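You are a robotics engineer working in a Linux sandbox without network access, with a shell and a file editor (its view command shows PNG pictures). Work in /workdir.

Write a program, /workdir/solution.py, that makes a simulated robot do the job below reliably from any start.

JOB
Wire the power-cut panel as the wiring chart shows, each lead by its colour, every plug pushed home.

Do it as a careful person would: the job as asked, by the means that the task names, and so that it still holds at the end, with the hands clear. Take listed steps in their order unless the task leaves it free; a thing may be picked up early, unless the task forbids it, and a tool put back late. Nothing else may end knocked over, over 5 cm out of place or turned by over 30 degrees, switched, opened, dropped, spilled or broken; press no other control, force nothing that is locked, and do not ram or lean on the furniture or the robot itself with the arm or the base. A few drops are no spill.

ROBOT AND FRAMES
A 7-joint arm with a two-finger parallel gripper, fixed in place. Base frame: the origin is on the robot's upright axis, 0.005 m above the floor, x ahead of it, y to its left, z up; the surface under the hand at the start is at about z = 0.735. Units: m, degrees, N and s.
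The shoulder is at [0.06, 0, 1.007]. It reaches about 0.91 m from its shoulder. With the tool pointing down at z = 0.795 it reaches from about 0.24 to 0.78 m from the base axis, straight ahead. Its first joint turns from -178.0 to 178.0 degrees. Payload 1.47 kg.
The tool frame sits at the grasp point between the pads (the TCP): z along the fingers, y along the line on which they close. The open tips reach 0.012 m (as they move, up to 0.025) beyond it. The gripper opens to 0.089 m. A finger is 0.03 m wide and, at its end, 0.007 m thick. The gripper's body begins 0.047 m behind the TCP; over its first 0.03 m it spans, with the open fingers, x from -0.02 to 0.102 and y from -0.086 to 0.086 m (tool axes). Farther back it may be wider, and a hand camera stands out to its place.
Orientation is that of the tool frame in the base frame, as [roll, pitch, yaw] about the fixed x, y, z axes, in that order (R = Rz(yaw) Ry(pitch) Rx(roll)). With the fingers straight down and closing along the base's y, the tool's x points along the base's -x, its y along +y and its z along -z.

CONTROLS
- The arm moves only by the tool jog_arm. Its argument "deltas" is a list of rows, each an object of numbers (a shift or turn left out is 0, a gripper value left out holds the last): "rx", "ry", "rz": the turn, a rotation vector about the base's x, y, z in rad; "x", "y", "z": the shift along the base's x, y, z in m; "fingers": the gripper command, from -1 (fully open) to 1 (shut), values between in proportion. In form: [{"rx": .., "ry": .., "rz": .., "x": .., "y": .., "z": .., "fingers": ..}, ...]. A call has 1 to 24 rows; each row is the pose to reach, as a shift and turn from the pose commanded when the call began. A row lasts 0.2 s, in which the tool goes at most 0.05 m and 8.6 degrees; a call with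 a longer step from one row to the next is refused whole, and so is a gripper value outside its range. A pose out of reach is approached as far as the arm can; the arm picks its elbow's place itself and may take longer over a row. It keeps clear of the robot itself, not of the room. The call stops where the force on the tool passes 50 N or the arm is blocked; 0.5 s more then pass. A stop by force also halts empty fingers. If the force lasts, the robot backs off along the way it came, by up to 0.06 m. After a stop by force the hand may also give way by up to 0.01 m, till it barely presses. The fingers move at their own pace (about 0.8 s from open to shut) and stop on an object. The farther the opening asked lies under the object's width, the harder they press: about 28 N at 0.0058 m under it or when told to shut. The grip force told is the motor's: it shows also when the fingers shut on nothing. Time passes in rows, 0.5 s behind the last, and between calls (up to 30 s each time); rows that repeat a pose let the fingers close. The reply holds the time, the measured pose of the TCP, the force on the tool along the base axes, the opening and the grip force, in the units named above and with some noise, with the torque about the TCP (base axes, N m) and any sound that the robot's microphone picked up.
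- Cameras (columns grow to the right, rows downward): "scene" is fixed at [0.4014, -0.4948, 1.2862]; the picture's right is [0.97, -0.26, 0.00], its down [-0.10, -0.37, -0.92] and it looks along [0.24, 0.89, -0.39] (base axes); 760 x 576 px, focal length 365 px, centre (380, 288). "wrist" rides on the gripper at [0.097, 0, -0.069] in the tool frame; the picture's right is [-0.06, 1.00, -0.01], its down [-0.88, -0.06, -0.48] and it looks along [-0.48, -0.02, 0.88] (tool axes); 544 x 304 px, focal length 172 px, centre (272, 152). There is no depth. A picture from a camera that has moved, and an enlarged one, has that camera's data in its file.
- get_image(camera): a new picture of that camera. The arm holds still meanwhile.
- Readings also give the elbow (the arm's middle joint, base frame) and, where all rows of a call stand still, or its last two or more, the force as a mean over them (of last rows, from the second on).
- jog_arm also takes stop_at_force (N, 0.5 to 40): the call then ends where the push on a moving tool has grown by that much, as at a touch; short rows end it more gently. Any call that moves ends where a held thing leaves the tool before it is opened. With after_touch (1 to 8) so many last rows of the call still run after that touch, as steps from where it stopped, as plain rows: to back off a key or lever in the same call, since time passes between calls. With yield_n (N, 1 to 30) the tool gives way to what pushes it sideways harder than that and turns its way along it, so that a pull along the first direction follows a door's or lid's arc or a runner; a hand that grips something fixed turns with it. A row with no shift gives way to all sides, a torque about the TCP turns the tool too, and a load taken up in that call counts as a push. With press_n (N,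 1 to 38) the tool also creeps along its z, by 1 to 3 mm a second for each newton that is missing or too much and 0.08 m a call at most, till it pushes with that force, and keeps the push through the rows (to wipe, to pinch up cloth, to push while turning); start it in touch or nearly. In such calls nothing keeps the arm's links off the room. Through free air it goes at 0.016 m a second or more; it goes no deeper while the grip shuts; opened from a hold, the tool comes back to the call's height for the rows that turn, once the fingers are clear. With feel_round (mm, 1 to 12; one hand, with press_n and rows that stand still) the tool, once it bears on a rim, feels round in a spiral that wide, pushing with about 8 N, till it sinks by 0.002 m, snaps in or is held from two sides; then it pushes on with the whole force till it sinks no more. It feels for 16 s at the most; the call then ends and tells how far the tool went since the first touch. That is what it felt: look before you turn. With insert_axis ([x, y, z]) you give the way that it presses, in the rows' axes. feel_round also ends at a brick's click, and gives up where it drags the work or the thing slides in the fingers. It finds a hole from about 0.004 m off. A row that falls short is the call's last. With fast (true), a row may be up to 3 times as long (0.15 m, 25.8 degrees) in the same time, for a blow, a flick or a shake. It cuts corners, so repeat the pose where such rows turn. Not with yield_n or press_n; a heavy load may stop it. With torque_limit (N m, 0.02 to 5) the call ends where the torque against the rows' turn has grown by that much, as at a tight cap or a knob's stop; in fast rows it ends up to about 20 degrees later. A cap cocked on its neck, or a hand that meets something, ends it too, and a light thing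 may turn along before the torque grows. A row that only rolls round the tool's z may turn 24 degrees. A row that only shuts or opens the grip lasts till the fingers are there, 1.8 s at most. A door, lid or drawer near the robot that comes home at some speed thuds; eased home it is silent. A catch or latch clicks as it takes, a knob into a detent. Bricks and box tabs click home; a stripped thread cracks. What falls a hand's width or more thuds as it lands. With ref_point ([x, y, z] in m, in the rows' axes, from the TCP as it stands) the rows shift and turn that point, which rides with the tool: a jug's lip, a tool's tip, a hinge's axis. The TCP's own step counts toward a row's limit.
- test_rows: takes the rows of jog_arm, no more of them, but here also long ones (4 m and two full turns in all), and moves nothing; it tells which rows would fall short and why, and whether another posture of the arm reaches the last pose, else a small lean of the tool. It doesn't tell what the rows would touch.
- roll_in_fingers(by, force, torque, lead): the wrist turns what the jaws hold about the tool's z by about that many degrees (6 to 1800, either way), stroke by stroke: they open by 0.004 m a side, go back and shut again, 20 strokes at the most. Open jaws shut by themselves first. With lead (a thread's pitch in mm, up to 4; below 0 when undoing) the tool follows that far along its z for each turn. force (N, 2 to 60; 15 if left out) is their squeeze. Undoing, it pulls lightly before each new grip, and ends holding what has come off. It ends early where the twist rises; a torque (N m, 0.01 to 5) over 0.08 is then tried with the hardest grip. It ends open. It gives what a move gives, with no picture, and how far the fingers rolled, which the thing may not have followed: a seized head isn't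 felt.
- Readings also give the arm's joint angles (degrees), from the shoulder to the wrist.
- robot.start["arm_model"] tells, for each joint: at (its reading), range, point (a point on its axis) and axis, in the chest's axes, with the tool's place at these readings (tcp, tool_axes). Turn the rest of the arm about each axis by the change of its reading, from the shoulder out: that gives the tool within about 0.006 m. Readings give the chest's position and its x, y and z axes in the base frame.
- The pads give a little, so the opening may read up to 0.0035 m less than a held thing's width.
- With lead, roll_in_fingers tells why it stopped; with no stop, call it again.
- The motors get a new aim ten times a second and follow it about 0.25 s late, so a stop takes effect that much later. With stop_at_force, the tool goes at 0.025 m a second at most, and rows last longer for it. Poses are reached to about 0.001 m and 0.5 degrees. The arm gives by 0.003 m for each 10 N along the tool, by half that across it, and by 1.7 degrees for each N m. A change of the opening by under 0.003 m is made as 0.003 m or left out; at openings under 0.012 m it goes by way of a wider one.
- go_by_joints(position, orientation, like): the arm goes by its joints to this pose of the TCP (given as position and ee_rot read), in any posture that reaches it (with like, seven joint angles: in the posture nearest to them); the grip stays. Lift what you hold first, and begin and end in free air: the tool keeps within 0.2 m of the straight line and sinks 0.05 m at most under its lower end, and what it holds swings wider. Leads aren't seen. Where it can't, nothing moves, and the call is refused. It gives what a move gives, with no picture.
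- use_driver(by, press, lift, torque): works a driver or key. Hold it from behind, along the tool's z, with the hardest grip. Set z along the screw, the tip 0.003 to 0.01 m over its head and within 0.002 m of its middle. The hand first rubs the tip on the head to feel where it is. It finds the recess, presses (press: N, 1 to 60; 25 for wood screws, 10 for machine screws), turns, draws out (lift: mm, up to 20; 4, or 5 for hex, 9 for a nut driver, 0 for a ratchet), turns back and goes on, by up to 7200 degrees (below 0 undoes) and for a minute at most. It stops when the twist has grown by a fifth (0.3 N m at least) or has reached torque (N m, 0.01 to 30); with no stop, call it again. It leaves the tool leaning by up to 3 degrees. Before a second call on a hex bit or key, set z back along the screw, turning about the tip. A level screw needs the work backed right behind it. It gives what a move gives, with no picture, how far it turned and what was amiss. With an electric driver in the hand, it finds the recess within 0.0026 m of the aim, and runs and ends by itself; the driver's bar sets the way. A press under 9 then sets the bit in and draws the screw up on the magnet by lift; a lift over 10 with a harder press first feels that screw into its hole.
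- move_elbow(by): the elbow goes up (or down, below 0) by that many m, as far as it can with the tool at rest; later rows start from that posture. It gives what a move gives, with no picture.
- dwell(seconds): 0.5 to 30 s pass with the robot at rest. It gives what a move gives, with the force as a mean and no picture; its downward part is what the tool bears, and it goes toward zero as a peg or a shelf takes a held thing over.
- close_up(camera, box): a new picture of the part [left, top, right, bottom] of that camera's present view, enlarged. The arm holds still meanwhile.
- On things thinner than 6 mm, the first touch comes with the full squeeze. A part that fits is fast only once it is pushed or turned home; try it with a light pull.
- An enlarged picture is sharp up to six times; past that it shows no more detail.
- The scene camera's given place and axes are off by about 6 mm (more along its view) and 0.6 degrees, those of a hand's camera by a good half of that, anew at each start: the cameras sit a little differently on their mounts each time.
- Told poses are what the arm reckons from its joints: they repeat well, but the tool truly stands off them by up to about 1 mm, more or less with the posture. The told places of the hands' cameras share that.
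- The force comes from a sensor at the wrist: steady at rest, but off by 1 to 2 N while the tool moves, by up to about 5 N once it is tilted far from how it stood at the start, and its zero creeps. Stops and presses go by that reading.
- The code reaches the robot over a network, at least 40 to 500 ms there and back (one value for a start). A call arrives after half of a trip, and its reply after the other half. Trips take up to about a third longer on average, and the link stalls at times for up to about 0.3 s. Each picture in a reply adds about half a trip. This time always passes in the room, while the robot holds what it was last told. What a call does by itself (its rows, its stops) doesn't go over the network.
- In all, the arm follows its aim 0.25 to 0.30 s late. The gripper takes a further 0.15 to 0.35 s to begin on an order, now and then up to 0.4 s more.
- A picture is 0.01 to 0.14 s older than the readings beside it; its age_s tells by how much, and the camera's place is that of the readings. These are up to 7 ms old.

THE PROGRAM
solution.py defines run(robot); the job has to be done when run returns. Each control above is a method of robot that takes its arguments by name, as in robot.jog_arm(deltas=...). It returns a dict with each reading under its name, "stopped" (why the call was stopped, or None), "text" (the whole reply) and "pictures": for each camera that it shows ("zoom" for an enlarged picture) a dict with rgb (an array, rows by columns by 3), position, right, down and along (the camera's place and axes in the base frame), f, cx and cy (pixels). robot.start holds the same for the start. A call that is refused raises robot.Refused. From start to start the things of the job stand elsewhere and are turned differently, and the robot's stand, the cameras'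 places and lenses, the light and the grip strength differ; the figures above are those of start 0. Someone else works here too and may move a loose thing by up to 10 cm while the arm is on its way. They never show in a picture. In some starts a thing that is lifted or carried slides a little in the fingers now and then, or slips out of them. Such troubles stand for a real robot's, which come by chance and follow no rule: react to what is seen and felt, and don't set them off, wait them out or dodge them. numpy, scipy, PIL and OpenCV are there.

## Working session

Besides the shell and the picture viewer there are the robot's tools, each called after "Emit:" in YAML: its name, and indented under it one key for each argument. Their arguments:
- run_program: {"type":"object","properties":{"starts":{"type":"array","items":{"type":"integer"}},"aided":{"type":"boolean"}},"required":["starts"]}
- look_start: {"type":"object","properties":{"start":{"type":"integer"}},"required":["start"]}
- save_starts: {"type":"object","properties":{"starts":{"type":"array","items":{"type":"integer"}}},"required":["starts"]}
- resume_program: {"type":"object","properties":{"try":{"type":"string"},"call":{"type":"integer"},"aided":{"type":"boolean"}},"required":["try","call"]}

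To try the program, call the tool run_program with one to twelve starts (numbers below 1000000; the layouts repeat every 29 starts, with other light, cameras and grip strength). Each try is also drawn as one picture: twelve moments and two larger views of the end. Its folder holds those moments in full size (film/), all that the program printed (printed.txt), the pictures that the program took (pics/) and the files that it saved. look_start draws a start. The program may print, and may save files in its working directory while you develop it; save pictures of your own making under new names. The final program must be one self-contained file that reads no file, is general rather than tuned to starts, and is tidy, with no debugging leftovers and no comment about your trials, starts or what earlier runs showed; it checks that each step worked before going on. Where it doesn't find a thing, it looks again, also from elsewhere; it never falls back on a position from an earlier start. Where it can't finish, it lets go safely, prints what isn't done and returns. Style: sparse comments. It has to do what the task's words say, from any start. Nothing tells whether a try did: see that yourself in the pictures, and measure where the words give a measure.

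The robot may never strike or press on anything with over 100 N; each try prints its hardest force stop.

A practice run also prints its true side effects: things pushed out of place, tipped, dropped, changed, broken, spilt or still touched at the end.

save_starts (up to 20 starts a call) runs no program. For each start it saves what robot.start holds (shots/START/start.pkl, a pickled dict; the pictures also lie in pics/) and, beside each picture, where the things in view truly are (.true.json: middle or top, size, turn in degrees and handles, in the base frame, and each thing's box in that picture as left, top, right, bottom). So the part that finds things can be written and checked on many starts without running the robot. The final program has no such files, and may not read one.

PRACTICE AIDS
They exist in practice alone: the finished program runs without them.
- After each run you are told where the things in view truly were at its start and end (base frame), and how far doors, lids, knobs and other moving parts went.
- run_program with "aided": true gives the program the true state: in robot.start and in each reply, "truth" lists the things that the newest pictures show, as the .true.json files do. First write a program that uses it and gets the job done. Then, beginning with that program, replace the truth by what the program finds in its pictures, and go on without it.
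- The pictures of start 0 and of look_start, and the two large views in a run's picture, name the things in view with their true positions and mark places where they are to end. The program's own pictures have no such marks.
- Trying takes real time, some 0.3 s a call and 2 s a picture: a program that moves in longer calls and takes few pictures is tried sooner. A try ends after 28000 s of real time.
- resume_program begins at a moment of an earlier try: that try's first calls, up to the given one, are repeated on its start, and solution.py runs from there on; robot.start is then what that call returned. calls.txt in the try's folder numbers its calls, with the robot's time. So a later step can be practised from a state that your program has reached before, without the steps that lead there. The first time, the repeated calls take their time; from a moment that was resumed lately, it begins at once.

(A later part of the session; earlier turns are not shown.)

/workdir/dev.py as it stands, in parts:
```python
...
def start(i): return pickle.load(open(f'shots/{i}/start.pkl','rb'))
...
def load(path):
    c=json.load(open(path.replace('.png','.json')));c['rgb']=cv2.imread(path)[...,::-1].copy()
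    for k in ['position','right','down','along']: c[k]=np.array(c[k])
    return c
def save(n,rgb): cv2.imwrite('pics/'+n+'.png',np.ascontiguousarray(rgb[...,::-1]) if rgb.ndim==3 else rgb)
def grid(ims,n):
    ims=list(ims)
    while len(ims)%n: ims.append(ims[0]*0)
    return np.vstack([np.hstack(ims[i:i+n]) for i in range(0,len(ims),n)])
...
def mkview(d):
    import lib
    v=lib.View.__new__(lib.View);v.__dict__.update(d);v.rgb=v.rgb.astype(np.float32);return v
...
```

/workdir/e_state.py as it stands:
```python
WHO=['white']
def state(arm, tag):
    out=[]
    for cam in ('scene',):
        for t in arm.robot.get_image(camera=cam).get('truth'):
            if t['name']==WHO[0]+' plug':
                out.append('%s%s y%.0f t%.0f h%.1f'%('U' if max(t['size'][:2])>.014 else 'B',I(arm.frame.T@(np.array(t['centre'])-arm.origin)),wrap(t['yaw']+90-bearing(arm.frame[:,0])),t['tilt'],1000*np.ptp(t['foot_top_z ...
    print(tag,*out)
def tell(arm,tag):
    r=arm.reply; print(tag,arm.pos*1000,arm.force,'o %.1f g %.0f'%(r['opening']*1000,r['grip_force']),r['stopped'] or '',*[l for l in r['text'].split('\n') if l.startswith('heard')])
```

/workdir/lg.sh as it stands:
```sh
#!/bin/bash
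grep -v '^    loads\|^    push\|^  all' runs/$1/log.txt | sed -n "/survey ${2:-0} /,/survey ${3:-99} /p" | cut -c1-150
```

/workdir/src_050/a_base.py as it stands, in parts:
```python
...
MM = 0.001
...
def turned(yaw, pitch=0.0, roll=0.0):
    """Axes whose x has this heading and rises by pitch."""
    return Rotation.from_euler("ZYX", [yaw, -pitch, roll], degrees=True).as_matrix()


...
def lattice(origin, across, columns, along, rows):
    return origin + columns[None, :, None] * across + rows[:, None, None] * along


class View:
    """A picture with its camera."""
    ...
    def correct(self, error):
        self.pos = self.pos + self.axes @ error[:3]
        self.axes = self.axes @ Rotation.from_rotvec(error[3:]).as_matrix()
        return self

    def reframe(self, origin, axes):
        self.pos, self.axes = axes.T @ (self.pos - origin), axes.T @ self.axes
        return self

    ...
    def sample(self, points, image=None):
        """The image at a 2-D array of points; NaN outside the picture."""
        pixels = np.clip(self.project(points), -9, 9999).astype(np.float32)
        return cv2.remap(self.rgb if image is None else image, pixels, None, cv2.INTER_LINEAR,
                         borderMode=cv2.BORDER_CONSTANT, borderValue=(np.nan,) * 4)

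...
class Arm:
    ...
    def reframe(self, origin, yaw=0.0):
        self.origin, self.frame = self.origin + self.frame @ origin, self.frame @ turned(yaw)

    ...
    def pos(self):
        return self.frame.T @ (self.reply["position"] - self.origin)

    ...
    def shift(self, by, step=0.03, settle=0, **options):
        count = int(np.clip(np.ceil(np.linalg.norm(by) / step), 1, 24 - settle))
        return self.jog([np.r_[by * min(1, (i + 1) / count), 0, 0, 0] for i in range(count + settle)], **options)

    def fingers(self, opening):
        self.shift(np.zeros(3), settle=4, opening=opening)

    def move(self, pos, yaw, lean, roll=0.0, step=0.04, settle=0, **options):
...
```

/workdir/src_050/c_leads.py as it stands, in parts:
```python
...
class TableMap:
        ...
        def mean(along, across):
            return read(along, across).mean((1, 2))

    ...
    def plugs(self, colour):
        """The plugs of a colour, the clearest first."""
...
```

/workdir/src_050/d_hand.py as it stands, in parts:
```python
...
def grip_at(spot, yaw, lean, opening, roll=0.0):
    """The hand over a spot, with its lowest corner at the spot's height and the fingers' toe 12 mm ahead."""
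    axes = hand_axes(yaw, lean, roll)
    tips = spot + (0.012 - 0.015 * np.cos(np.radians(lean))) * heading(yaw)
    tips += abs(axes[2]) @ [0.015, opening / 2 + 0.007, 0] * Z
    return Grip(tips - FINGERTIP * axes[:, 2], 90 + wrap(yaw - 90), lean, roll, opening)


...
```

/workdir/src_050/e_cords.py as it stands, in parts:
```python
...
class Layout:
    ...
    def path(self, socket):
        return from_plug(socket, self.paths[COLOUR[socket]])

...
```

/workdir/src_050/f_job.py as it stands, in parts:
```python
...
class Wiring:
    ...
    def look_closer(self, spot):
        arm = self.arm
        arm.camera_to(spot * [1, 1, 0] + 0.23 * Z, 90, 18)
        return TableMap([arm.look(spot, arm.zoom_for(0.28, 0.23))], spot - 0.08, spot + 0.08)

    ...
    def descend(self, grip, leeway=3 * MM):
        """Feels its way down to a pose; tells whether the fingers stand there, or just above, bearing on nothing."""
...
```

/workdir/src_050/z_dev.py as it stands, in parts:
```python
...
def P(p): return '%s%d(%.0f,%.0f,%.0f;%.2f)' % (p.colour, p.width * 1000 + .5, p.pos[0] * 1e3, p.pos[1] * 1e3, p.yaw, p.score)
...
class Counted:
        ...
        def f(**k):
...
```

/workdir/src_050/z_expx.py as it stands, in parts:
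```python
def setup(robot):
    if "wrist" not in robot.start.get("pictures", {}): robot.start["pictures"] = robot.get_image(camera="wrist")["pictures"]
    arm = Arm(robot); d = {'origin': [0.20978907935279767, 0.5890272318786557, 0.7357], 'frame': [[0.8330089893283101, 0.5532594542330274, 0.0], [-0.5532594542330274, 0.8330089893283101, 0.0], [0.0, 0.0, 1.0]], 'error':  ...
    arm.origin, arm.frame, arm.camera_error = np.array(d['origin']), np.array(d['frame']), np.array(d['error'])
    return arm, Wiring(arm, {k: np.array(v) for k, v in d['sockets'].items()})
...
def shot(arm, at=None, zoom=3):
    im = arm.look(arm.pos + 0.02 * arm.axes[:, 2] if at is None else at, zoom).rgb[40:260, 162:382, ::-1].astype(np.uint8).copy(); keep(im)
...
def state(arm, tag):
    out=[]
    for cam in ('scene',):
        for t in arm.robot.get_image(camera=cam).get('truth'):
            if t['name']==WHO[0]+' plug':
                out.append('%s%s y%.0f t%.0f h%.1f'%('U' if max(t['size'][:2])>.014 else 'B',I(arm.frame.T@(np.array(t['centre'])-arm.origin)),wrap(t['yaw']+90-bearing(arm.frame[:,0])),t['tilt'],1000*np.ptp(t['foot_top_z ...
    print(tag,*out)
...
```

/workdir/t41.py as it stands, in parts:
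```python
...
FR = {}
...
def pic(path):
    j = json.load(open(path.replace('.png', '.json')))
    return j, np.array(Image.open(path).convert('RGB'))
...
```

View /workdir/pics/m1.png

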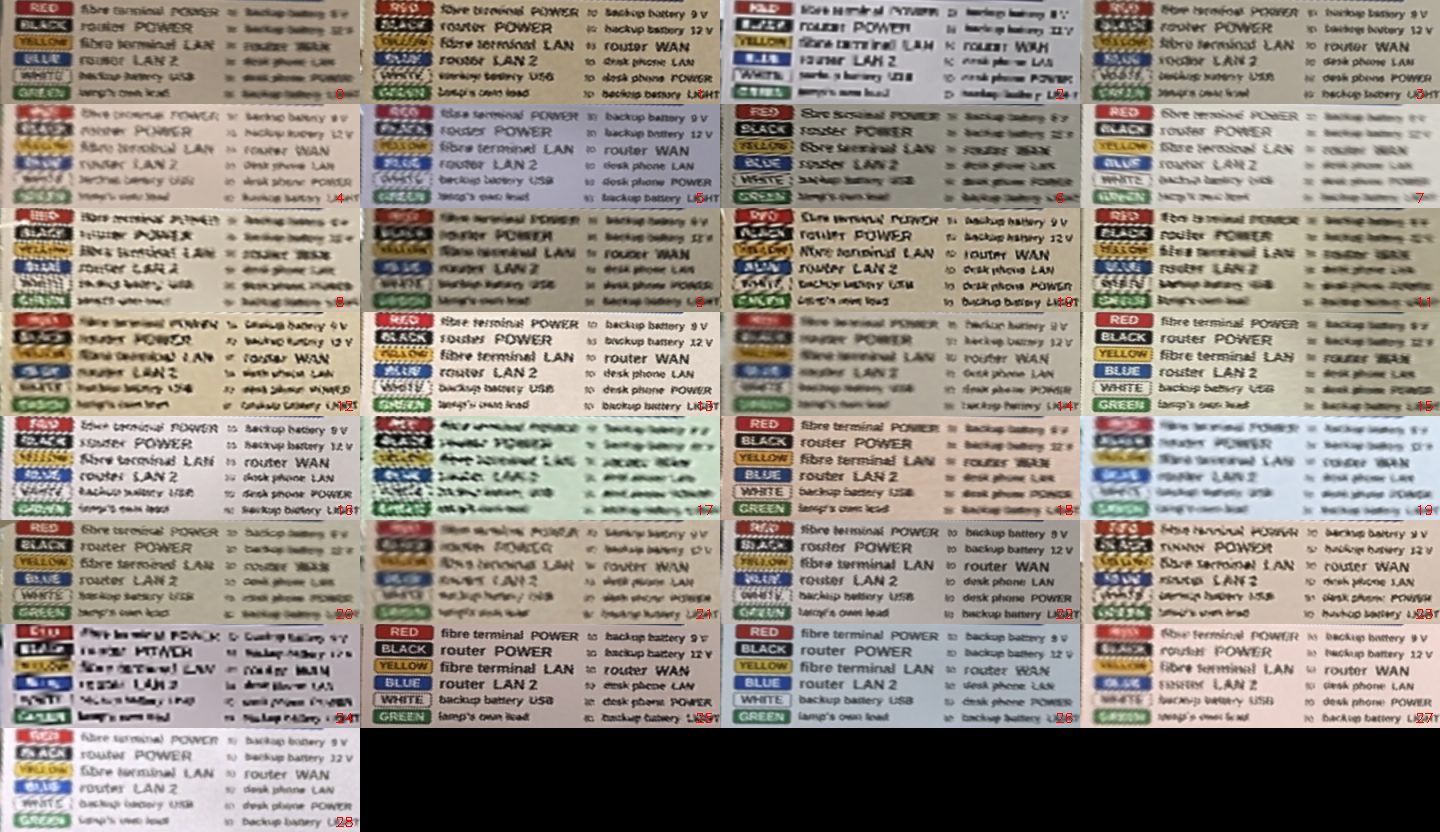

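```bash
cd /workdir && cat > t47.py <<'EOF'
from t18 import *
import re,os
ims={}
for d in sorted(glob.glob('runs/0[2-5]*_start*'),reverse=True):
    n=int(re.search(r'start(\d+)',d).group(1))%29
    if n in ims or not os.path.exists(d+'/data.pkl'): continue
    D=pickle.load(open(d+'/data.pkl','rb'))
    if len(D['surveys'])<2: continue
    vs=[dev.mkview(v) for v in D['surveys'][1]['views']]; parts=[]
    for a,b,z in ((-0.03,0.08,0.052),(0.11,0.285,0.052),(0.31,0.535,0.064),(0.565,0.68,0.055)):
        v=min(vs,key=lambda v:abs(v.pos[0]-(a+b)/2))
        parts.append(np.nan_to_num(v.sample(lattice(np.array([0,0,z]),X,np.arange(a,b,MM),Y,np.arange(0.024,0.0,-MM)))).astype(np.uint8))
    ims[n]=np.hstack(parts)
dev.save('m1',dev.grid([ims[n] for n in sorted(ims)],2));print(len(ims))
EOF
python t47.py; ./lg.sh 050_start129 5 16 | awk '/^wire/{p=($2~/whi/)} /^---/{h=$3" c"$5; next} p{print h": "$0}' | cut -c1-100; grep -A16 'wire whiR' runs/050_start129/log.txt | grep 'push' | head -5
```

```text
29
7 c237: wire whiL white17(560,-85,188;0.87) 
7 c237:   take [565 -84 31] [188 8 0] True dz 0.6 o 17.9 call 243
7 c237:   roll -16
7 c237:   press home 35 N lean 5.0
8 c274: wire whiR white12(656,-92,16;0.83) 
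8 c274:   take [650 -94 31] [18 8 0] True dz 0.3 o 12.0 call 280
8 c274:   press stuck 40 N lean 13.4
8 c274:       ! row 14: touch4 [592 -106 33] [-0.5  1.   1.4]
8 c274:   put_down
8 c274:   inspect whiR None
9 c319: wire whiR white12(606,-97,76;0.00) 
9 c319:   take [598 -115 31] [68 8 0] True dz 0.7 o 15.6 call 325
10 c336: wire whiR white12(612,-100,77;0.00) 
10 c336:   clear 1.8 link 0 to [636 -165 27] -2 plug [642 -152 0]
10 c336:       ! row 18: touch5 [606 -113 29] [-0.8 -0.2  3. ]
10 c336:   take [606 -113 27] [68 0 0] True dz 2.2 o 16.4 call 343
12 c389: wire whiR white12(632,-162,13;0.65) 
12 c389:   take [626 -161 28] [8 8 0] True dz 0.7 o 12.0 call 395
12 c389:   press stuck 41 N lean -0.3
12 c389:       ! row 14: touch4 [592 -106 33] [ 0.1 -0.1  0.7]
12 c389:   put_down
12 c389:   inspect whiR None
13 c433: wire whiR white12(572,-160,-8;0.00) 
13 c433:   clear 2.4 link 0 to [562 -104 30] 42 plug [542 -160 0]
13 c433:   not worth 1.0
13 c433:   take [596 -112 31] [76 8 0] True dz 0.2 o 16.4 call 439
15 c480: wire whiR white12(604,-94,83;0.00) 
15 c480:   clear 2.0 link 4 to [610 -158 26] 8 plug [649 -153 0]
15 c480:       ! row 16: touch5 [593 -132 35] [0.6 1.2 1.5]
15 c480:   take [592 -131 26] [78 0 0] False dz 9.2 o 13.5 call 487
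    push [0.1 4.5 1.3] [-1.6 -2.2  2.8] False [ 8.  -0.1] 12.0
    push [0.1 5.  1.2] [-1.9 -4.4  2.9] False [ 7.8 -0.1] 12.0
    push [0.4 5.1 1.1] [-2.4 -8.2  4.1] False [7.8 0.2] 12.0
    push [0.4 5.3 1.1] [ -3.9 -12.4   4.7] False [7.5 0.4] 12.0
    push [0.4 5.4 1. ] [ -5.  -17.1   5.4] False [7.8 0.3] 12.0
```

View /workdir/pics/m1.png

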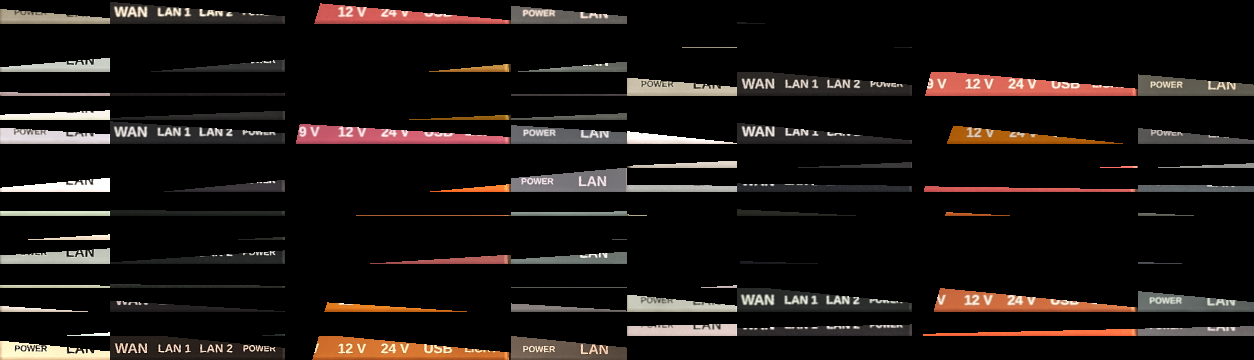

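```bash
cd /workdir && cat > t47.py <<'EOF'
from t41 import *
import dev
ims={}
for d in sorted(glob.glob('runs/0[2-5]*_start*'),reverse=True):
    n=int(re.search(r'start(\d+)',d).group(1))%29
    if n in ims or not os.path.exists(d+'/data.pkl'): continue
    D=pickle.load(open(d+'/data.pkl','rb'))
    if 'frame' not in D: continue
    vs=[]
    for p in sorted(glob.glob(d+'/pics/0[0-4]?_zoom.png'))[:14]:
        j,im=pic(p); vs.append(View(dict(j,rgb=im)).correct(np.array(D['frame']['error'])).reframe(np.array(D['frame']['origin']),np.array(D['frame']['frame'])))
    parts=[]
    for a,b,z in ((0.11,0.285,0.052),(0.31,0.535,0.064)):
        s=np.array([v.sample(lattice(np.array([0,0,z]),X,np.arange(a,b,MM),Y,np.arange(0.024,0.0,-MM))) for v in vs])
        parts.append(np.nan_to_num(np.nanmedian(s,0)).astype(np.uint8))
    ims[n]=np.hstack(parts)
dev.save('m1',dev.grid([ims[n] for n in sorted(ims)],3));print(len(ims))
EOF
python t47.py 2>&1 | tail -1
```

```text
29
```

View /workdir/pics/m1.png

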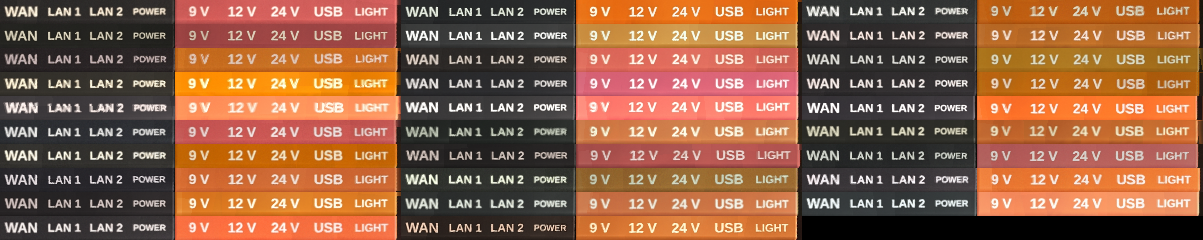

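```bash
cd /workdir && cat > t48.py <<'EOF'
from t41 import *
o=[]
for p in glob.glob('shots/*/pics/000_*.png')+glob.glob('runs/0[345]*/pics/00[02]_*.png'):
    if 'zoom' in p: continue
    s=int(re.search(r'(\d+)/pics',p).group(1)); f=FR[s%29]
    j,im=pic(p); v=View(dict(j,rgb=im)).reframe(np.r_[f[:2],0.74],turned(f[2]))
    c=v.sample(lattice(0.064*Z,X,np.arange(0.34,0.5,0.004),Y,np.arange(0.02,0.09,0.004))).reshape(-1,3)
    if np.isfinite(c).mean()<0.9: continue
    r,g,b=np.nanmedian(c,0)
    o.append((round(r/g,2),round((r-min(g,b))/(r+25),2),s,p[-9:-4],int(r),int(g),int(b)))
o=sorted(set(o)); o=[tuple(float(x) if isinstance(x,np.floating) else x for x in r) for r in o]
print(len(o))
for r in o[:14]: print('%.2f %.2f'%r[:2],r[2:])
print()
for r in sorted(o,key=lambda r:r[1])[:14]: print('%.2f %.2f'%r[:2],r[2:])
EOF
python t48.py; (cat e_state.py; cat <<'EOF'
def _run(robot):
    arm, job = setup(robot); so = 'phone POWER'
    state(arm, 'before'); close = job.look_closer(np.array([0.656, -0.092, 0])); plug = close.plugs('white')[0]; shot(arm, plug.pos, 4); print(P(plug))
    grip = grip_at(plug.pos + 4 * MM * Z, plug.yaw, 8, 0.019)
    job.descend(grip); shot(arm, zoom=3); state(arm, 'down'); arm.fingers(0); shot(arm, zoom=3); state(arm, 'held')
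    arm.shift(0.025 * Z, step=0.01); shot(arm, zoom=3); state(arm, 'up')
    arm.move(np.array([0.592, -0.06, 0.085]), 90, 8, step=0.01); shot(arm, zoom=3); state(arm, 'carried'); print(arm.pos * 1000, grip.pos * 1000)
EOF
) > e7.py; python mkexp.py 050_start129 e7.py && ./build.sh dev src/z_expx.py; grep -c refused runs/050_start129/log.txt
```

```text
332
0.95 0.49 (60, 'scene', 93, 98, 35)
1.10 0.17 (129, 'wrist', 129, 116, 103)
1.16 0.33 (9, 'wrist', 252, 217, 161)
1.26 0.29 (54, 'wrist', 201, 160, 134)
1.27 0.46 (62, 'scene', 225, 177, 110)
1.28 0.42 (203, 'wrist', 211, 164, 112)
1.29 0.51 (100, 'wrist', 168, 130, 69)
1.33 0.40 (201, 'wrist', 250, 188, 140)
1.35 0.55 (202, 'scene', 220, 163, 85)
1.36 0.50 (80, 'scene', 122, 90, 49)
1.36 0.57 (246, 'wrist', 210, 154, 76)
1.36 0.58 (100, 'wrist', 150, 110, 48)
1.37 0.37 (221, 'scene', 200, 146, 117)
1.37 0.43 (223, 'wrist', 134, 98, 66)

1.10 0.17 (129, 'wrist', 129, 116, 103)
1.54 0.28 (61, 'wrist', 89, 58, 57)
1.26 0.29 (54, 'wrist', 201, 160, 134)
1.40 0.30 (220, 'scene', 190, 135, 125)
1.16 0.33 (9, 'wrist', 252, 217, 161)
1.53 0.33 (234, 'wrist', 252, 165, 160)
1.53 0.34 (48, 'scene', 207, 135, 128)
1.62 0.34 (78, 'scene', 185, 114, 113)
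1.55 0.35 (42, 'wrist', 177, 115, 107)
1.51 0.36 (236, 'wrist', 206, 136, 124)
1.60 0.36 (26, 'wrist', 165, 103, 96)
1.37 0.37 (221, 'scene', 200, 146, 117)
1.74 0.37 (26, 'scene', 158, 91, 96)
1.66 0.38 (17, 'scene', 182, 109, 102)
2
```

Emit:
resume_program:
  try: "050_start129"
  call: 274
  aided: true

```text
start 129: the program ran to its end; ended at 597 s after 19 calls; force stops 0; side effects: pc white b is still touched; picture: runs/051_start129/film.png
truly, at the start (base frame, m): red lead middle [0.483, 0.188, 0.751]; red plug middle [0.273, 0.326, 0.754], turned 78.0 degrees; red plug middle [0.585, -0.035, 0.754], turned -174.0 degrees; black lead middle [0.494, 0.244, 0.751]; black plug middle [0.435, 0.389, 0.754], turned 14.0 degrees; black plug middle [0.601, 0.131, 0.754], turned -131.0 degrees; yellow lead middle [0.396, 0.29, 0.753]; yellow plug middle [0.316, 0.419, 0.755], turned 38.0 degrees; yellow plug middle [0.46, 0.151, 0.755], turned -148.0 degrees; blue lead middle [0.575, -0.042, 0.751]; blue plug middle [0.386, 0.2, 0.755], turned 26.0 degrees; blue plug middle [0.735, -0.274, 0.755], turned 167.0 degrees; white lead middle [0.747, -0.162, 0.757]; white plug middle [0.657, -0.061, 0.757], turned 42.0 degrees; white plug middle [0.814, -0.259, 0.754], turned -83.0 degrees; green lead middle [0.727, -0.119, 0.752]
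truly, at the end (base frame, m): red lead middle [0.454, 0.221, 0.755]; red plug middle [0.404, 0.441, 0.783], turned -56.0 degrees; red plug middle [0.58, -0.01, 0.754], turned -151.0 degrees; black lead middle [0.511, 0.132, 0.766]; black plug middle [0.548, 0.226, 0.782], turned -55.0 degrees; black plug middle [0.614, 0.128, 0.782], turned -56.0 degrees; yellow lead middle [0.329, 0.335, 0.761]; yellow plug middle [0.433, 0.4, 0.782], turned -56.0 degrees; yellow plug middle [0.363, 0.245, 0.755], turned -120.0 degrees; blue lead middle [0.575, -0.042, 0.751]; blue plug middle [0.386, 0.2, 0.755], turned 26.0 degrees; blue plug middle [0.736, -0.275, 0.755], turned 170.0 degrees; white lead middle [0.635, -0.047, 0.79]; white plug middle [0.662, 0.057, 0.782], turned -56.0 degrees; white plug middle [0.7, -0.073, 0.81], turned -56.0 degrees; green lead middle [0.727, -0.119, 0.752]
before U[464 -15 33] y89 t90 h11.0 B[648 -123 9] y11 t76 h23.0
white12(648,-122,14;0.85)
down U[464 -15 33] y89 t90 h11.0 B[648 -123 9] y11 t76 h23.0
held U[464 -15 33] y89 t90 h11.0 B[647 -123 9] y13 t76 h24.0
up U[464 -15 33] y90 t90 h11.0 B[647 -123 34] y13 t76 h23.0
carried U[464 -15 33] y90 t90 h11.0 B[593 -56 61] y90 t77 h23.0
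[592.6 -59.9  84.2] [ 642.1 -123.7   30.8]
```

View /workdir/runs/051_start129/v.png

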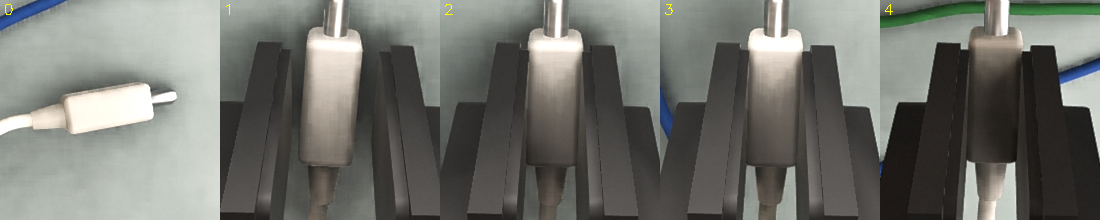

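```bash
cd /workdir && grep -h -o 'heard.*' runs/0[2-5]*/log.txt | sed 's/\[.*//; s/[0-9.]\+/N/g' | sort | uniq -c | sort -rn | head; for d in runs/0{38,45,50}_*; do tail -11 $d/log.txt | grep -v 'inspect .* -\?[01]\.[0-9]$' | sed "s|^|$d|" | grep inspect; done; sed -i 's/strong = np.clip.*/strong = np.clip(((red - least) \/ (red + 25) - 0.15) \/ 0.25, 0, 1) * (red > 0.85 * green)/' t42.py; python t42.py | grep -v '^[034]'
```

```text
      1 heard: thud, thud 
scene 90
1 true low [0.49 0.62 0.63 0.66] false high [0.26 0.26 0.27 0.38] front [0.26 0.26 0.27 0.33] margin [0.4  0.47 0.48]
2 true low [0.49 0.62 0.62 0.66] false high [0.26 0.27 0.27 0.35] front [0.26 0.27 0.27 0.33] margin [0.4  0.47 0.48]
wrist 90
1 true low [0. 0. 0. 0.] false high [0.27 0.31 0.31 0.38] front [0.27 0.31 0.31 0.38] margin [-0.3  -0.2  -0.17]
2 true low [0. 0. 0. 0.] false high [0.27 0.31 0.32 0.38] front [0.27 0.31 0.32 0.38] margin [-0.3  -0.2  -0.17]
above 37
1 true low [0.9  0.94 0.96 0.98] false high [0.07 0.08 0.1  0.14] front [0.07 0.08 0.1  0.14] margin [0.89 0.91 0.92]
2 true low [0.9  0.94 0.96 0.98] false high [0.07 0.08 0.1  0.14] front [0.07 0.08 0.1  0.14] margin [0.89 0.91 0.92]
```

```bash
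cd /workdir && wc -l src/*.py && cat build.sh && cat src/a_base.py src/b_panel.py
```

```text
  230 src/a_base.py
  217 src/b_panel.py
  190 src/c_leads.py
   42 src/d_hand.py
  339 src/e_cords.py
  275 src/f_job.py
   21 src/z_collect.py
  111 src/z_dev.py
   59 src/z_exp1.py
   43 src/z_exp2.py
   18 src/z_exp3.py
   16 src/z_exp4.py
   34 src/z_expx.py
   11 src/z_main.py
 1606 total
#!/bin/bash
cd /workdir; cat src/[a-y]_*.py > lib.py
if [ "$1" = dev ]; then cat lib.py src/z_main.py src/z_dev.py $2 > solution.py; else cat lib.py ${1:-src/z_main.py} > solution.py; fi
python -c "import solution"
"""Wires the power-cut panel: six leads, each plug pushed home in the socket that the chart names.

Once the panel is found, all work is done in its frame: x along the row of sockets, y into the
devices, z up from the table, with the origin under the leftmost socket.
"""
from collections import Counter, namedtuple
from itertools import product
from operator import itemgetter

import cv2
import numpy as np
from scipy import ndimage, sparse
from scipy.optimize import least_squares
from scipy.spatial.distance import cdist
from scipy.spatial.transform import Rotation

MM = 0.001
X, Y, Z = np.eye(3)
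SURFACE = 0.735
FULL_OPENING = 0.0888
FINGERTIP = 0.025

Kind = namedtuple("Kind", "width height tip rim")
BARREL = Kind(12 * MM, 12 * MM, 10 * MM, (7.2 * MM, 7.2 * MM))
LAN = Kind(15 * MM, 13 * MM, 13 * MM, (14 * MM, 10.2 * MM))
USB = Kind(17 * MM, 10 * MM, 9 * MM, (14 * MM, 6.3 * MM))
BODY = 28 * MM

# The sockets from left to right, with their kind and nominal distance from the first.
SOCKETS = {
    "terminal POWER": (BARREL, 0.0), "terminal LAN": (LAN, 0.050),
    "router WAN": (LAN, 0.131), "router LAN 1": (LAN, 0.174), "router LAN 2": (LAN, 0.216),
    "router POWER": (BARREL, 0.259),
    "battery 9 V": (BARREL, 0.334), "battery 12 V": (BARREL, 0.377), "battery 24 V": (BARREL, 0.420),
    "battery USB": (USB, 0.463), "battery LIGHT": (BARREL, 0.506),
    "phone POWER": (BARREL, 0.592), "phone LAN": (LAN, 0.648),
}
CHART = {
    "red": ("terminal POWER", "battery 9 V"),
    "black": ("router POWER", "battery 12 V"),
    "yellow": ("terminal LAN", "router WAN"),
    "blue": ("router LAN 2", "phone LAN"),
    "white": ("battery USB", "phone POWER"),
    "green": ("battery LIGHT",),
}
LENGTH = {"red": 0.535, "black": 0.33, "yellow": 0.3, "blue": 0.635, "white": 0.28, "green": 0.4}
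COLOUR = {socket: colour for colour, sockets in CHART.items() for socket in sockets}
SOCKET_HEIGHT = 0.0345
# The strip of table before the panel.
STRIP = np.array([[-0.075, -0.2], [0.88, -0.004]])


class GiveUp(Exception):
    pass


def heading(yaw):
    return np.array([np.cos(np.radians(yaw)), np.sin(np.radians(yaw)), 0.0])


def wrap(angle):
    return (angle + 180) % 360 - 180


def bearing(vector):
    return 90 + wrap(np.degrees(np.arctan2(vector[1], vector[0])) - 90)


def turned(yaw, pitch=0.0, roll=0.0):
    """Axes whose x has this heading and rises by pitch."""
    return Rotation.from_euler("ZYX", [yaw, -pitch, roll], degrees=True).as_matrix()


def hand_axes(yaw, lean, roll=0.0):
    """Fingers down and leaning toward the heading, with the camera on that side."""
    return turned(yaw, 0, roll) @ turned(0, lean, 180)


def lattice(origin, across, columns, along, rows):
    return origin + columns[None, :, None] * across + rows[:, None, None] * along


class View:
    """A picture with its camera."""

    def __init__(self, picture):
        self.rgb = np.asarray(picture["rgb"], np.float32)
        self.pos = np.array(picture["position"], float)
        self.axes = Rotation.from_matrix(np.transpose([picture[k] for k in ("right", "down", "along")])).as_matrix()
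        self.f = picture["f"]
        self.centre = np.array([picture["cx"], picture["cy"]]) - 0.5

    def correct(self, error):
        self.pos = self.pos + self.axes @ error[:3]
        self.axes = self.axes @ Rotation.from_rotvec(error[3:]).as_matrix()
        return self

    def reframe(self, origin, axes):
        self.pos, self.axes = axes.T @ (self.pos - origin), axes.T @ self.axes
        return self

    def project(self, points):
        local = (points - self.pos) @ self.axes
        return self.centre + self.f * local[..., :2] / np.maximum(local[..., 2:], 1e-3)

    def sample(self, points, image=None):
        """The image at a 2-D array of points; NaN outside the picture."""
        pixels = np.clip(self.project(points), -9, 9999).astype(np.float32)
        return cv2.remap(self.rgb if image is None else image, pixels, None, cv2.INTER_LINEAR,
                         borderMode=cv2.BORDER_CONSTANT, borderValue=(np.nan,) * 4)

    def streaks(self, points):
        """How sharp the edges are that run along the rows of a 2-D array of points."""
        return (np.nansum(np.diff(np.log(self.sample(points) + 15), axis=0), axis=1) ** 2).sum()


class Arm:
    """The robot's moves, readings and wrist pictures, in a frame of our choice."""

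    def __init__(self, robot):
        self.robot = robot
        self.reply = robot.start
        self.origin, self.frame = np.zeros(3), np.eye(3)
        self.camera = View(robot.start["pictures"]["wrist"]).reframe(self.pos, self.axes)
        self.camera_error = np.zeros(6)
        self.popped = False
        self.reframe(SURFACE * Z)

    def reframe(self, origin, yaw=0.0):
        self.origin, self.frame = self.origin + self.frame @ origin, self.frame @ turned(yaw)

    @property
    def pos(self):
        return self.frame.T @ (self.reply["position"] - self.origin)

    @property
    def axes(self):
        return self.frame.T @ Rotation.from_euler("xyz", self.reply["ee_rot"], degrees=True).as_matrix()

    @property
    def shoulder(self):
        return self.frame.T @ (self.reply["chest position"] + np.array(self.robot.start["arm_model"]["point"][0]) - self.origin)

    @property
    def force(self):
        return self.frame.T @ self.reply.get("mean force", self.reply["wrist_force"])

    @property
    def torque(self):
        return self.frame.T @ self.reply["torque"]

    @property
    def opening(self):
        return self.reply["opening"]

    @property
    def angles(self):
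        """Yaw (-90 to 270, so that the wrist never winds past the robot), lean and roll."""
        yaw, roll, lean = Rotation.from_matrix(self.axes @ turned(0, 0, 180)).as_euler("ZXY", degrees=True)
        return np.array([90 + wrap(yaw - 90), -lean, roll])

    def between_fingers(self, point):
        """Where a point lies in the hand once the fingers have centred it."""
        return (point - self.pos) @ self.axes * [1, 0, 1]

    def heard(self, sound):
        return any(line.startswith("heard") and sound in line for line in self.reply["text"].splitlines())

    def jog(self, steps, opening=None, **options):
        """Runs rows given as (shift, turn) six-vectors; tells whether they ran to their end."""
        rows = []
        for step in steps:
            values = np.r_[self.frame @ step[:3], self.frame @ step[3:]]
            rows.append(dict(zip(("x", "y", "z", "rx", "ry", "rz"), map(float, values))))
            if opening is not None:
                rows[-1]["fingers"] = float(np.clip(1 - 2 * opening / FULL_OPENING, -1, 1))
        self.reply = self.robot.jog_arm(deltas=rows, **options)
        self.popped |= self.heard("pop")
        return not self.reply["stopped"]

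    def shift(self, by, step=0.03, settle=0, **options):
        count = int(np.clip(np.ceil(np.linalg.norm(by) / step), 1, 24 - settle))
        return self.jog([np.r_[by * min(1, (i + 1) / count), 0, 0, 0] for i in range(count + settle)], **options)

    def fingers(self, opening):
        self.shift(np.zeros(3), settle=4, opening=opening)

    def move(self, pos, yaw, lean, roll=0.0, step=0.04, settle=0, **options):
        start, angles = self.pos, self.angles
        swing = np.array([90 + wrap(yaw - 90), lean, roll]) - angles
        count = int(max(np.linalg.norm(pos - start) / step, np.linalg.norm(swing) / 7)) + 1
        parts = np.minimum(1, np.arange(1, count + settle + 1) / count)
        for chunk in np.array_split(parts, (len(parts) + 23) // 24):
            here, axes = self.pos, self.axes
            steps = [np.r_[start + part * (pos - start) - here,
                           Rotation.from_matrix(hand_axes(*(angles + part * swing)) @ axes.T).as_rotvec()]
                     for part in chunk]
            if not self.jog(steps, **options) or np.linalg.norm(here + steps[-1][:3] - self.pos) > 8 * MM:
                return False
        return True

    def go_to(self, pos, yaw, lean, roll=0.0):
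        """Goes to a pose in free air in the plain posture, with the elbow up."""
        axes, outward = self.frame @ hand_axes(yaw, lean, roll), bearing(pos - self.shoulder)
        posture = np.array([wrap(outward + bearing(self.frame[:, 0])), 0, 0, 110, 0, 50, outward - 90 - wrap(yaw - 90)])
        try:
            self.reply = self.robot.go_by_joints(
                position=(self.origin + self.frame @ pos).tolist(), like=posture.tolist(),
                orientation=Rotation.from_matrix(axes).as_euler("xyz", degrees=True).tolist())
        except self.robot.Refused:
            self.move(pos, yaw, lean, roll, step=0.02, settle=1, stop_at_force=10)

    def camera_to(self, pos, yaw, lean):
        self.go_to(pos - hand_axes(yaw, lean) @ self.camera.pos, yaw, lean)

    def look(self, at=None, zoom=1.0):
        if at is None:
            picture = self.robot.get_image(camera="wrist")["pictures"]["wrist"]
        else:
            size = np.array(self.camera.rgb.shape[1::-1])
            half = size / (2 * zoom)
            middle = np.clip(self.camera.project(self.axes.T @ (at - self.pos)), half, size - half)
            box = np.r_[middle - half, middle + half].tolist()
            picture = self.robot.close_up(camera="wrist", box=box)["pictures"]["zoom"]
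        return View(picture).correct(self.camera_error).reframe(self.origin, self.frame)

    def zoom_for(self, span, distance):
        return float(np.clip(self.camera.rgb.shape[1] * distance / (span * self.camera.f), 1, 6))


# ---------------------------------------------------------------- the panel

ENOUGH_SOCKETS = 9


def spot_panel(view, yaws):
    """Best match within reach of the row white - black - warm-coloured - grey that faces the base: score, origin, yaw."""
    cell = 0.005
    red, least, grey = view.rgb[..., 0], view.rgb[..., 1:].min(2), view.rgb.mean(2)
    warm = np.clip(((red - least) / (red + 25) - 0.15) / 0.25, 0, 1) * (red > view.rgb[..., 1])
    image = np.dstack([warm, np.log(grey + 15)]).astype(np.float32)
    columns, rows = np.arange(-0.9, 0.9, cell), np.arange(0.25, 0.95, cell)
    best = (-1.0, None, None)
    for yaw in yaws:
        points = lattice(0.06 * Z, heading(yaw), columns, heading(yaw + 90), rows)
        top = view.sample(points, image)
        seen = np.isfinite(top[..., 0]).astype(np.float32)
        top = np.dstack([np.nan_to_num(top), seen])

        def patch(x, y, length, depth):
            mean = cv2.blur(top, (int(length / cell) | 1, int(depth / cell) | 1), borderType=cv2.BORDER_CONSTANT)
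            mean = np.roll(mean, (-round(y / cell), -round(x / cell)), (0, 1))
            return np.where(mean[..., 2:] > 0.5, mean[..., :2] / np.maximum(mean[..., 2:], 0.5), np.nan)

        terminal, router = patch(0.025, 0.04, 0.10, 0.07), patch(0.195, 0.05, 0.17, 0.09)
        battery, phone = patch(0.42, 0.05, 0.22, 0.10), patch(0.62, 0.05, 0.11, 0.09)
        around = (patch(0.42, -0.04, 0.22, 0.05) + np.nan_to_num(patch(0.42, 0.135, 0.22, 0.05))) / 2
        colour = battery[..., 0] - (router[..., 0] + phone[..., 0] + around[..., 0]) / 2
        shade = np.clip(terminal[..., 1] - router[..., 1], 0, 1.5)
        score = np.nan_to_num(colour * shade) * (np.linalg.norm(points + 0.33 * heading(yaw), axis=2) < 0.75)
        if score.max() > best[0]:
            best = (score.max(), points.reshape(-1, 3)[score.argmax()] * [1, 1, 0], yaw)
    return best


def edge_heading(view, middle, yaw):
    """The heading near yaw along which the panel's long edges run."""
    def sharpness(angle):
        return view.streaks(lattice(middle + 0.05 * Z, heading(angle), np.arange(-0.33, 0.33, 0.003),
                                    heading(angle + 90), np.arange(-0.05, 0.1, 0.001)))

    return max(yaw + np.arange(-14, 14, 0.25), key=sharpness)


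def panel_guesses(arm):
    """Rough places of the panel, each confirmed from above; the hand looks round if the first fails."""
    def views():
        yield View(arm.robot.start["pictures"]["scene"]).reframe(arm.origin, arm.frame)
        for yaw in (0, 35, 70, -35, -70):
            arm.go_to(0.42 * heading(yaw) + 0.33 * Z, yaw, 15)
            yield arm.look()

    for view in views():
        score, origin, yaw = spot_panel(view, np.arange(-180, 0, 4.0))
        if score > 0.4:
            arm.go_to(origin + turned(yaw) @ [0.33, -0.12, 0.3], yaw + 90, 28)
            above = arm.look()
            _, origin, yaw = spot_panel(above, yaw + np.arange(-24, 24, 2.0))
            score, origin, yaw = spot_panel(above, [edge_heading(above, origin + 0.33 * heading(yaw), yaw)])
            if score > 0.55:
                yield origin, yaw


def scan_panel(arm):
    """Pictures of the print and the sockets, with the hand turned three ways."""
    views = []
    stations = np.linspace(0.03, 0.62, 6)
    arm.fingers(0.014)
    for yaw, lean, places in ((5, 22, stations), (90, 25, (0.46, 0.2)), (175, 3, stations)):
        for x in places:
            arm.camera_to(np.array([x, -0.13, 0.195]) + 0.055 * heading(yaw), yaw, lean)
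            views.append(arm.look(np.array([x, 0.012, 0.045]), arm.zoom_for(0.34, 0.16)))
    return views


def match_print(views):
    """Features on the devices' tops that two views share: the views' numbers and the rays in each."""
    cell, sift, found = 0.5 * MM, cv2.SIFT_create(contrastThreshold=0.02), []
    corner = np.array([-0.06, 0.075, 0.057])
    points = lattice(corner, X, np.arange(0, 0.78, cell), -Y, np.arange(0, 0.11, cell))
    for view in views:
        grey = view.sample(points).mean(2)
        inside = cv2.erode(np.isfinite(grey).astype(np.uint8), np.ones((15, 15)))
        keys, looks = sift.detectAndCompute(np.nan_to_num(grey).astype(np.uint8), inside)
        places = corner + (np.reshape([key.pt for key in keys], (-1, 2)) - 0.25) @ [X, -Y] * cell
        found.append((places, looks, (places - view.pos) @ view.axes))
    pairs, rays = [], []
    for i, (places, looks, ray) in enumerate(found):
        for j, (places2, looks2, ray2) in enumerate(found[:i]):
            if min(len(places), len(places2)) < 2:
                continue
            good = [m for m, second in cv2.BFMatcher().knnMatch(looks, looks2, 2)
                    if m.distance < 0.7 * second.distance
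                    and np.linalg.norm(places[m.queryIdx] - places2[m.trainIdx]) < 0.04]
            for m in sorted(good, key=lambda m: m.distance)[:40] if len(good) > 11 else []:
                pairs.append((i, j))
                rays.append((ray[m.queryIdx], ray2[m.trainIdx]))
    return np.array(pairs), np.array(rays)


def calibrate(views):
    """Finds how the camera truly sits on the hand and corrects the views. Gives that error and the print's points."""
    pairs, rays = match_print(views)
    if len(pairs) < 150:
        return None, None
    places, axes = np.array([v.pos for v in views]), np.array([v.axes for v in views])
    spread = np.r_[[4 * MM] * 3, [0.007] * 3, [0.25 * MM] * places.size]

    def meet(unknown):
        error = unknown * spread
        eyes = (places + axes @ error[:3] + error[6:].reshape(-1, 3))[pairs]
        lines = np.einsum("nkij,nkj->nki", (axes @ Rotation.from_rotvec(error[3:6]).as_matrix())[pairs], rays)
        normal, base = np.cross(lines[:, 0], lines[:, 1]), eyes[:, 1] - eyes[:, 0]
        size = np.linalg.norm(normal, axis=1)
        reach = (np.cross(base, lines[:, 1]) * normal).sum(1) / size ** 2
        return (base * normal).sum(1) / size, eyes[:, 0] + reach[:, None] * lines[:, 0]

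    unknown = np.zeros(len(spread))
    for noise in (3 * MM, 0.8 * MM, 0.25 * MM):
        unknown = least_squares(lambda u: np.r_[np.arctan(meet(u)[0] / noise), u], unknown, max_nfev=40).x
    error, (miss, points) = unknown * spread, meet(unknown)
    for view, sag in zip(views, error[6:].reshape(-1, 3)):
        view.correct(error[:6]).pos += sag
    apart = np.linalg.norm(places[pairs[:, 0]] - places[pairs[:, 1]], axis=1)
    return error[:6], points[(abs(miss) < 0.3 * MM) & (apart > 0.05)]


def rim_strength(face, kind, cell):
    """How much the face, a log-brightness picture, looks like a dark hole in a light rim on all four sides."""
    half = np.array(kind.rim) / 2
    x, z = np.meshgrid(*[np.arange(-n, n + 1) * cell for n in (half / cell).astype(int) + 5])
    if kind is BARREL:
        outside, upright = np.hypot(x, z) - half[0], abs(x) > abs(z)
    else:
        outside, upright = np.maximum(abs(x) - half[0], abs(z) - half[1]), abs(x) - half[0] > abs(z) - half[1]
    rim, hole = np.exp(-(outside / (0.45 * MM)) ** 2), np.exp(-((outside + 1.3 * MM) / (0.45 * MM)) ** 2)
    sides = [upright & (x < 0), upright & (x > 0), ~upright & (z < 0), ~upright & (z > 0)]
    steps = [cv2.filter2D(face, -1, rim * side / rim[side].sum() - hole * side / hole[side].sum()) for side in sides]
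    return np.prod(np.maximum(steps, 0), 0) ** 0.25


def nearest_point(eyes, through):
    """The point nearest to all these lines, and how far each passes from it."""
    lines = (through - eyes) / np.linalg.norm(through - eyes, axis=1)[:, None]
    across = np.eye(3) - lines[:, :, None] * lines[:, None]
    point = np.linalg.solve(across.sum(0), np.einsum("nij,nj->i", across, eyes))
    return point, np.linalg.norm(np.einsum("nij,nj->ni", across, point - eyes), axis=1)


def find_sockets(views, print_points, margin):
    """Triangulates the sockets that at least two views show, on a face that lies this margin before the print."""
    cell = 0.25 * MM
    top = np.median(print_points[abs(print_points[:, 0] - 0.42) > 0.15, 2])
    front = np.percentile(print_points[abs(print_points[:, 2] - top) < 2 * MM, 1], 5) - margin
    points = lattice(np.array([0, front, top - 0.0185]), X, np.arange(-0.06, 0.72, cell), Z, np.arange(-0.016, 0.016, cell))
    maps = {kind: [] for kind in (BARREL, LAN, USB)}
    for view in views:
        face = np.log(view.sample(points).mean(2) + 20)
        inside = cv2.erode(np.isfinite(face).astype(np.uint8), np.ones((49, 69)), borderValue=0)
        for kind in maps:
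            maps[kind].append(inside * rim_strength(np.nan_to_num(face), kind, cell))
    xs = points[0, :, 0]
    along = {kind: ndimage.gaussian_filter1d(np.max(maps[kind], axis=(0, 1)) ** 2, 3 * MM / cell) for kind in maps}
    fits = [(shift, scale) for shift in np.arange(-0.04, 0.04, MM) for scale in np.arange(0.93, 1.07, 0.004)]
    shift, scale = max(fits, key=lambda f: sum(np.interp(f[0] + f[1] * x, xs, along[kind]) ** 0.5
                                               for kind, x in SOCKETS.values()))
    sockets = {}
    for name, (kind, x) in SOCKETS.items():
        window = abs(xs - shift - scale * x) < 0.012
        peaks = np.array([m[:, window].max() for m in maps[kind]])
        spots = np.array([points[:, window].reshape(-1, 3)[m[:, window].argmax()] for m in maps[kind]])
        use = list(np.flatnonzero(peaks > max(0.03, 0.3 * peaks.max())))
        while len(use) > 1 and name not in sockets:
            point, miss = nearest_point(np.array([views[i].pos for i in use]), spots[use])
            if miss.max() < 0.7 * MM:
                sockets[name] = point
            use.pop(miss.argmax())
    return sockets


def fit_row(found):
    """The straight row through the sockets found, if most lie on it: its origin, its yaw, and all places from there."""
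    if len(found) < ENOUGH_SOCKETS:
        return None
    nominal = np.array([[1, SOCKETS[name][1]] for name in found])
    places = np.array(list(found.values()))
    line = least_squares(lambda u: (nominal @ u.reshape(2, 3) - places).ravel(),
                         np.linalg.lstsq(nominal, places, rcond=None)[0].ravel(), loss="cauchy", f_scale=0.3 * MM)
    origin, along = line.x.reshape(2, 3)
    yaw = np.degrees(np.arctan2(along[1], along[0]))
    sockets = {name: x * along @ turned(yaw) + SOCKET_HEIGHT * Z for name, (_, x) in SOCKETS.items()}
    offsets = {name: off for name, off in zip(found, -line.fun.reshape(-1, 3) @ turned(yaw))
               if np.linalg.norm(off * [0.5, 1, 1]) < MM}
    for name, off in offsets.items():
        sockets[name] += off[0] * X
    return (origin - SOCKET_HEIGHT * Z, yaw, sockets) if len(offsets) >= ENOUGH_SOCKETS else None


def locate_panel(arm):
    """Puts the arm in the panel's frame and gives the places of the sockets."""
    for origin, yaw in panel_guesses(arm):
        room = arm.origin, arm.frame
        arm.reframe(origin, yaw)
        views = scan_panel(arm)
        error, print_points = calibrate(views)
        for margin in () if error is None else (8, 14, 2, 20):
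            row = fit_row(find_sockets(views, print_points, margin * MM))
            if row:
                origin, yaw, sockets = row
                arm.camera_error = error
                arm.reframe(origin, yaw)
                return sockets
        arm.shift(0.15 * Z)
        arm.origin, arm.frame = room
    raise GiveUp("the panel was not found")
```

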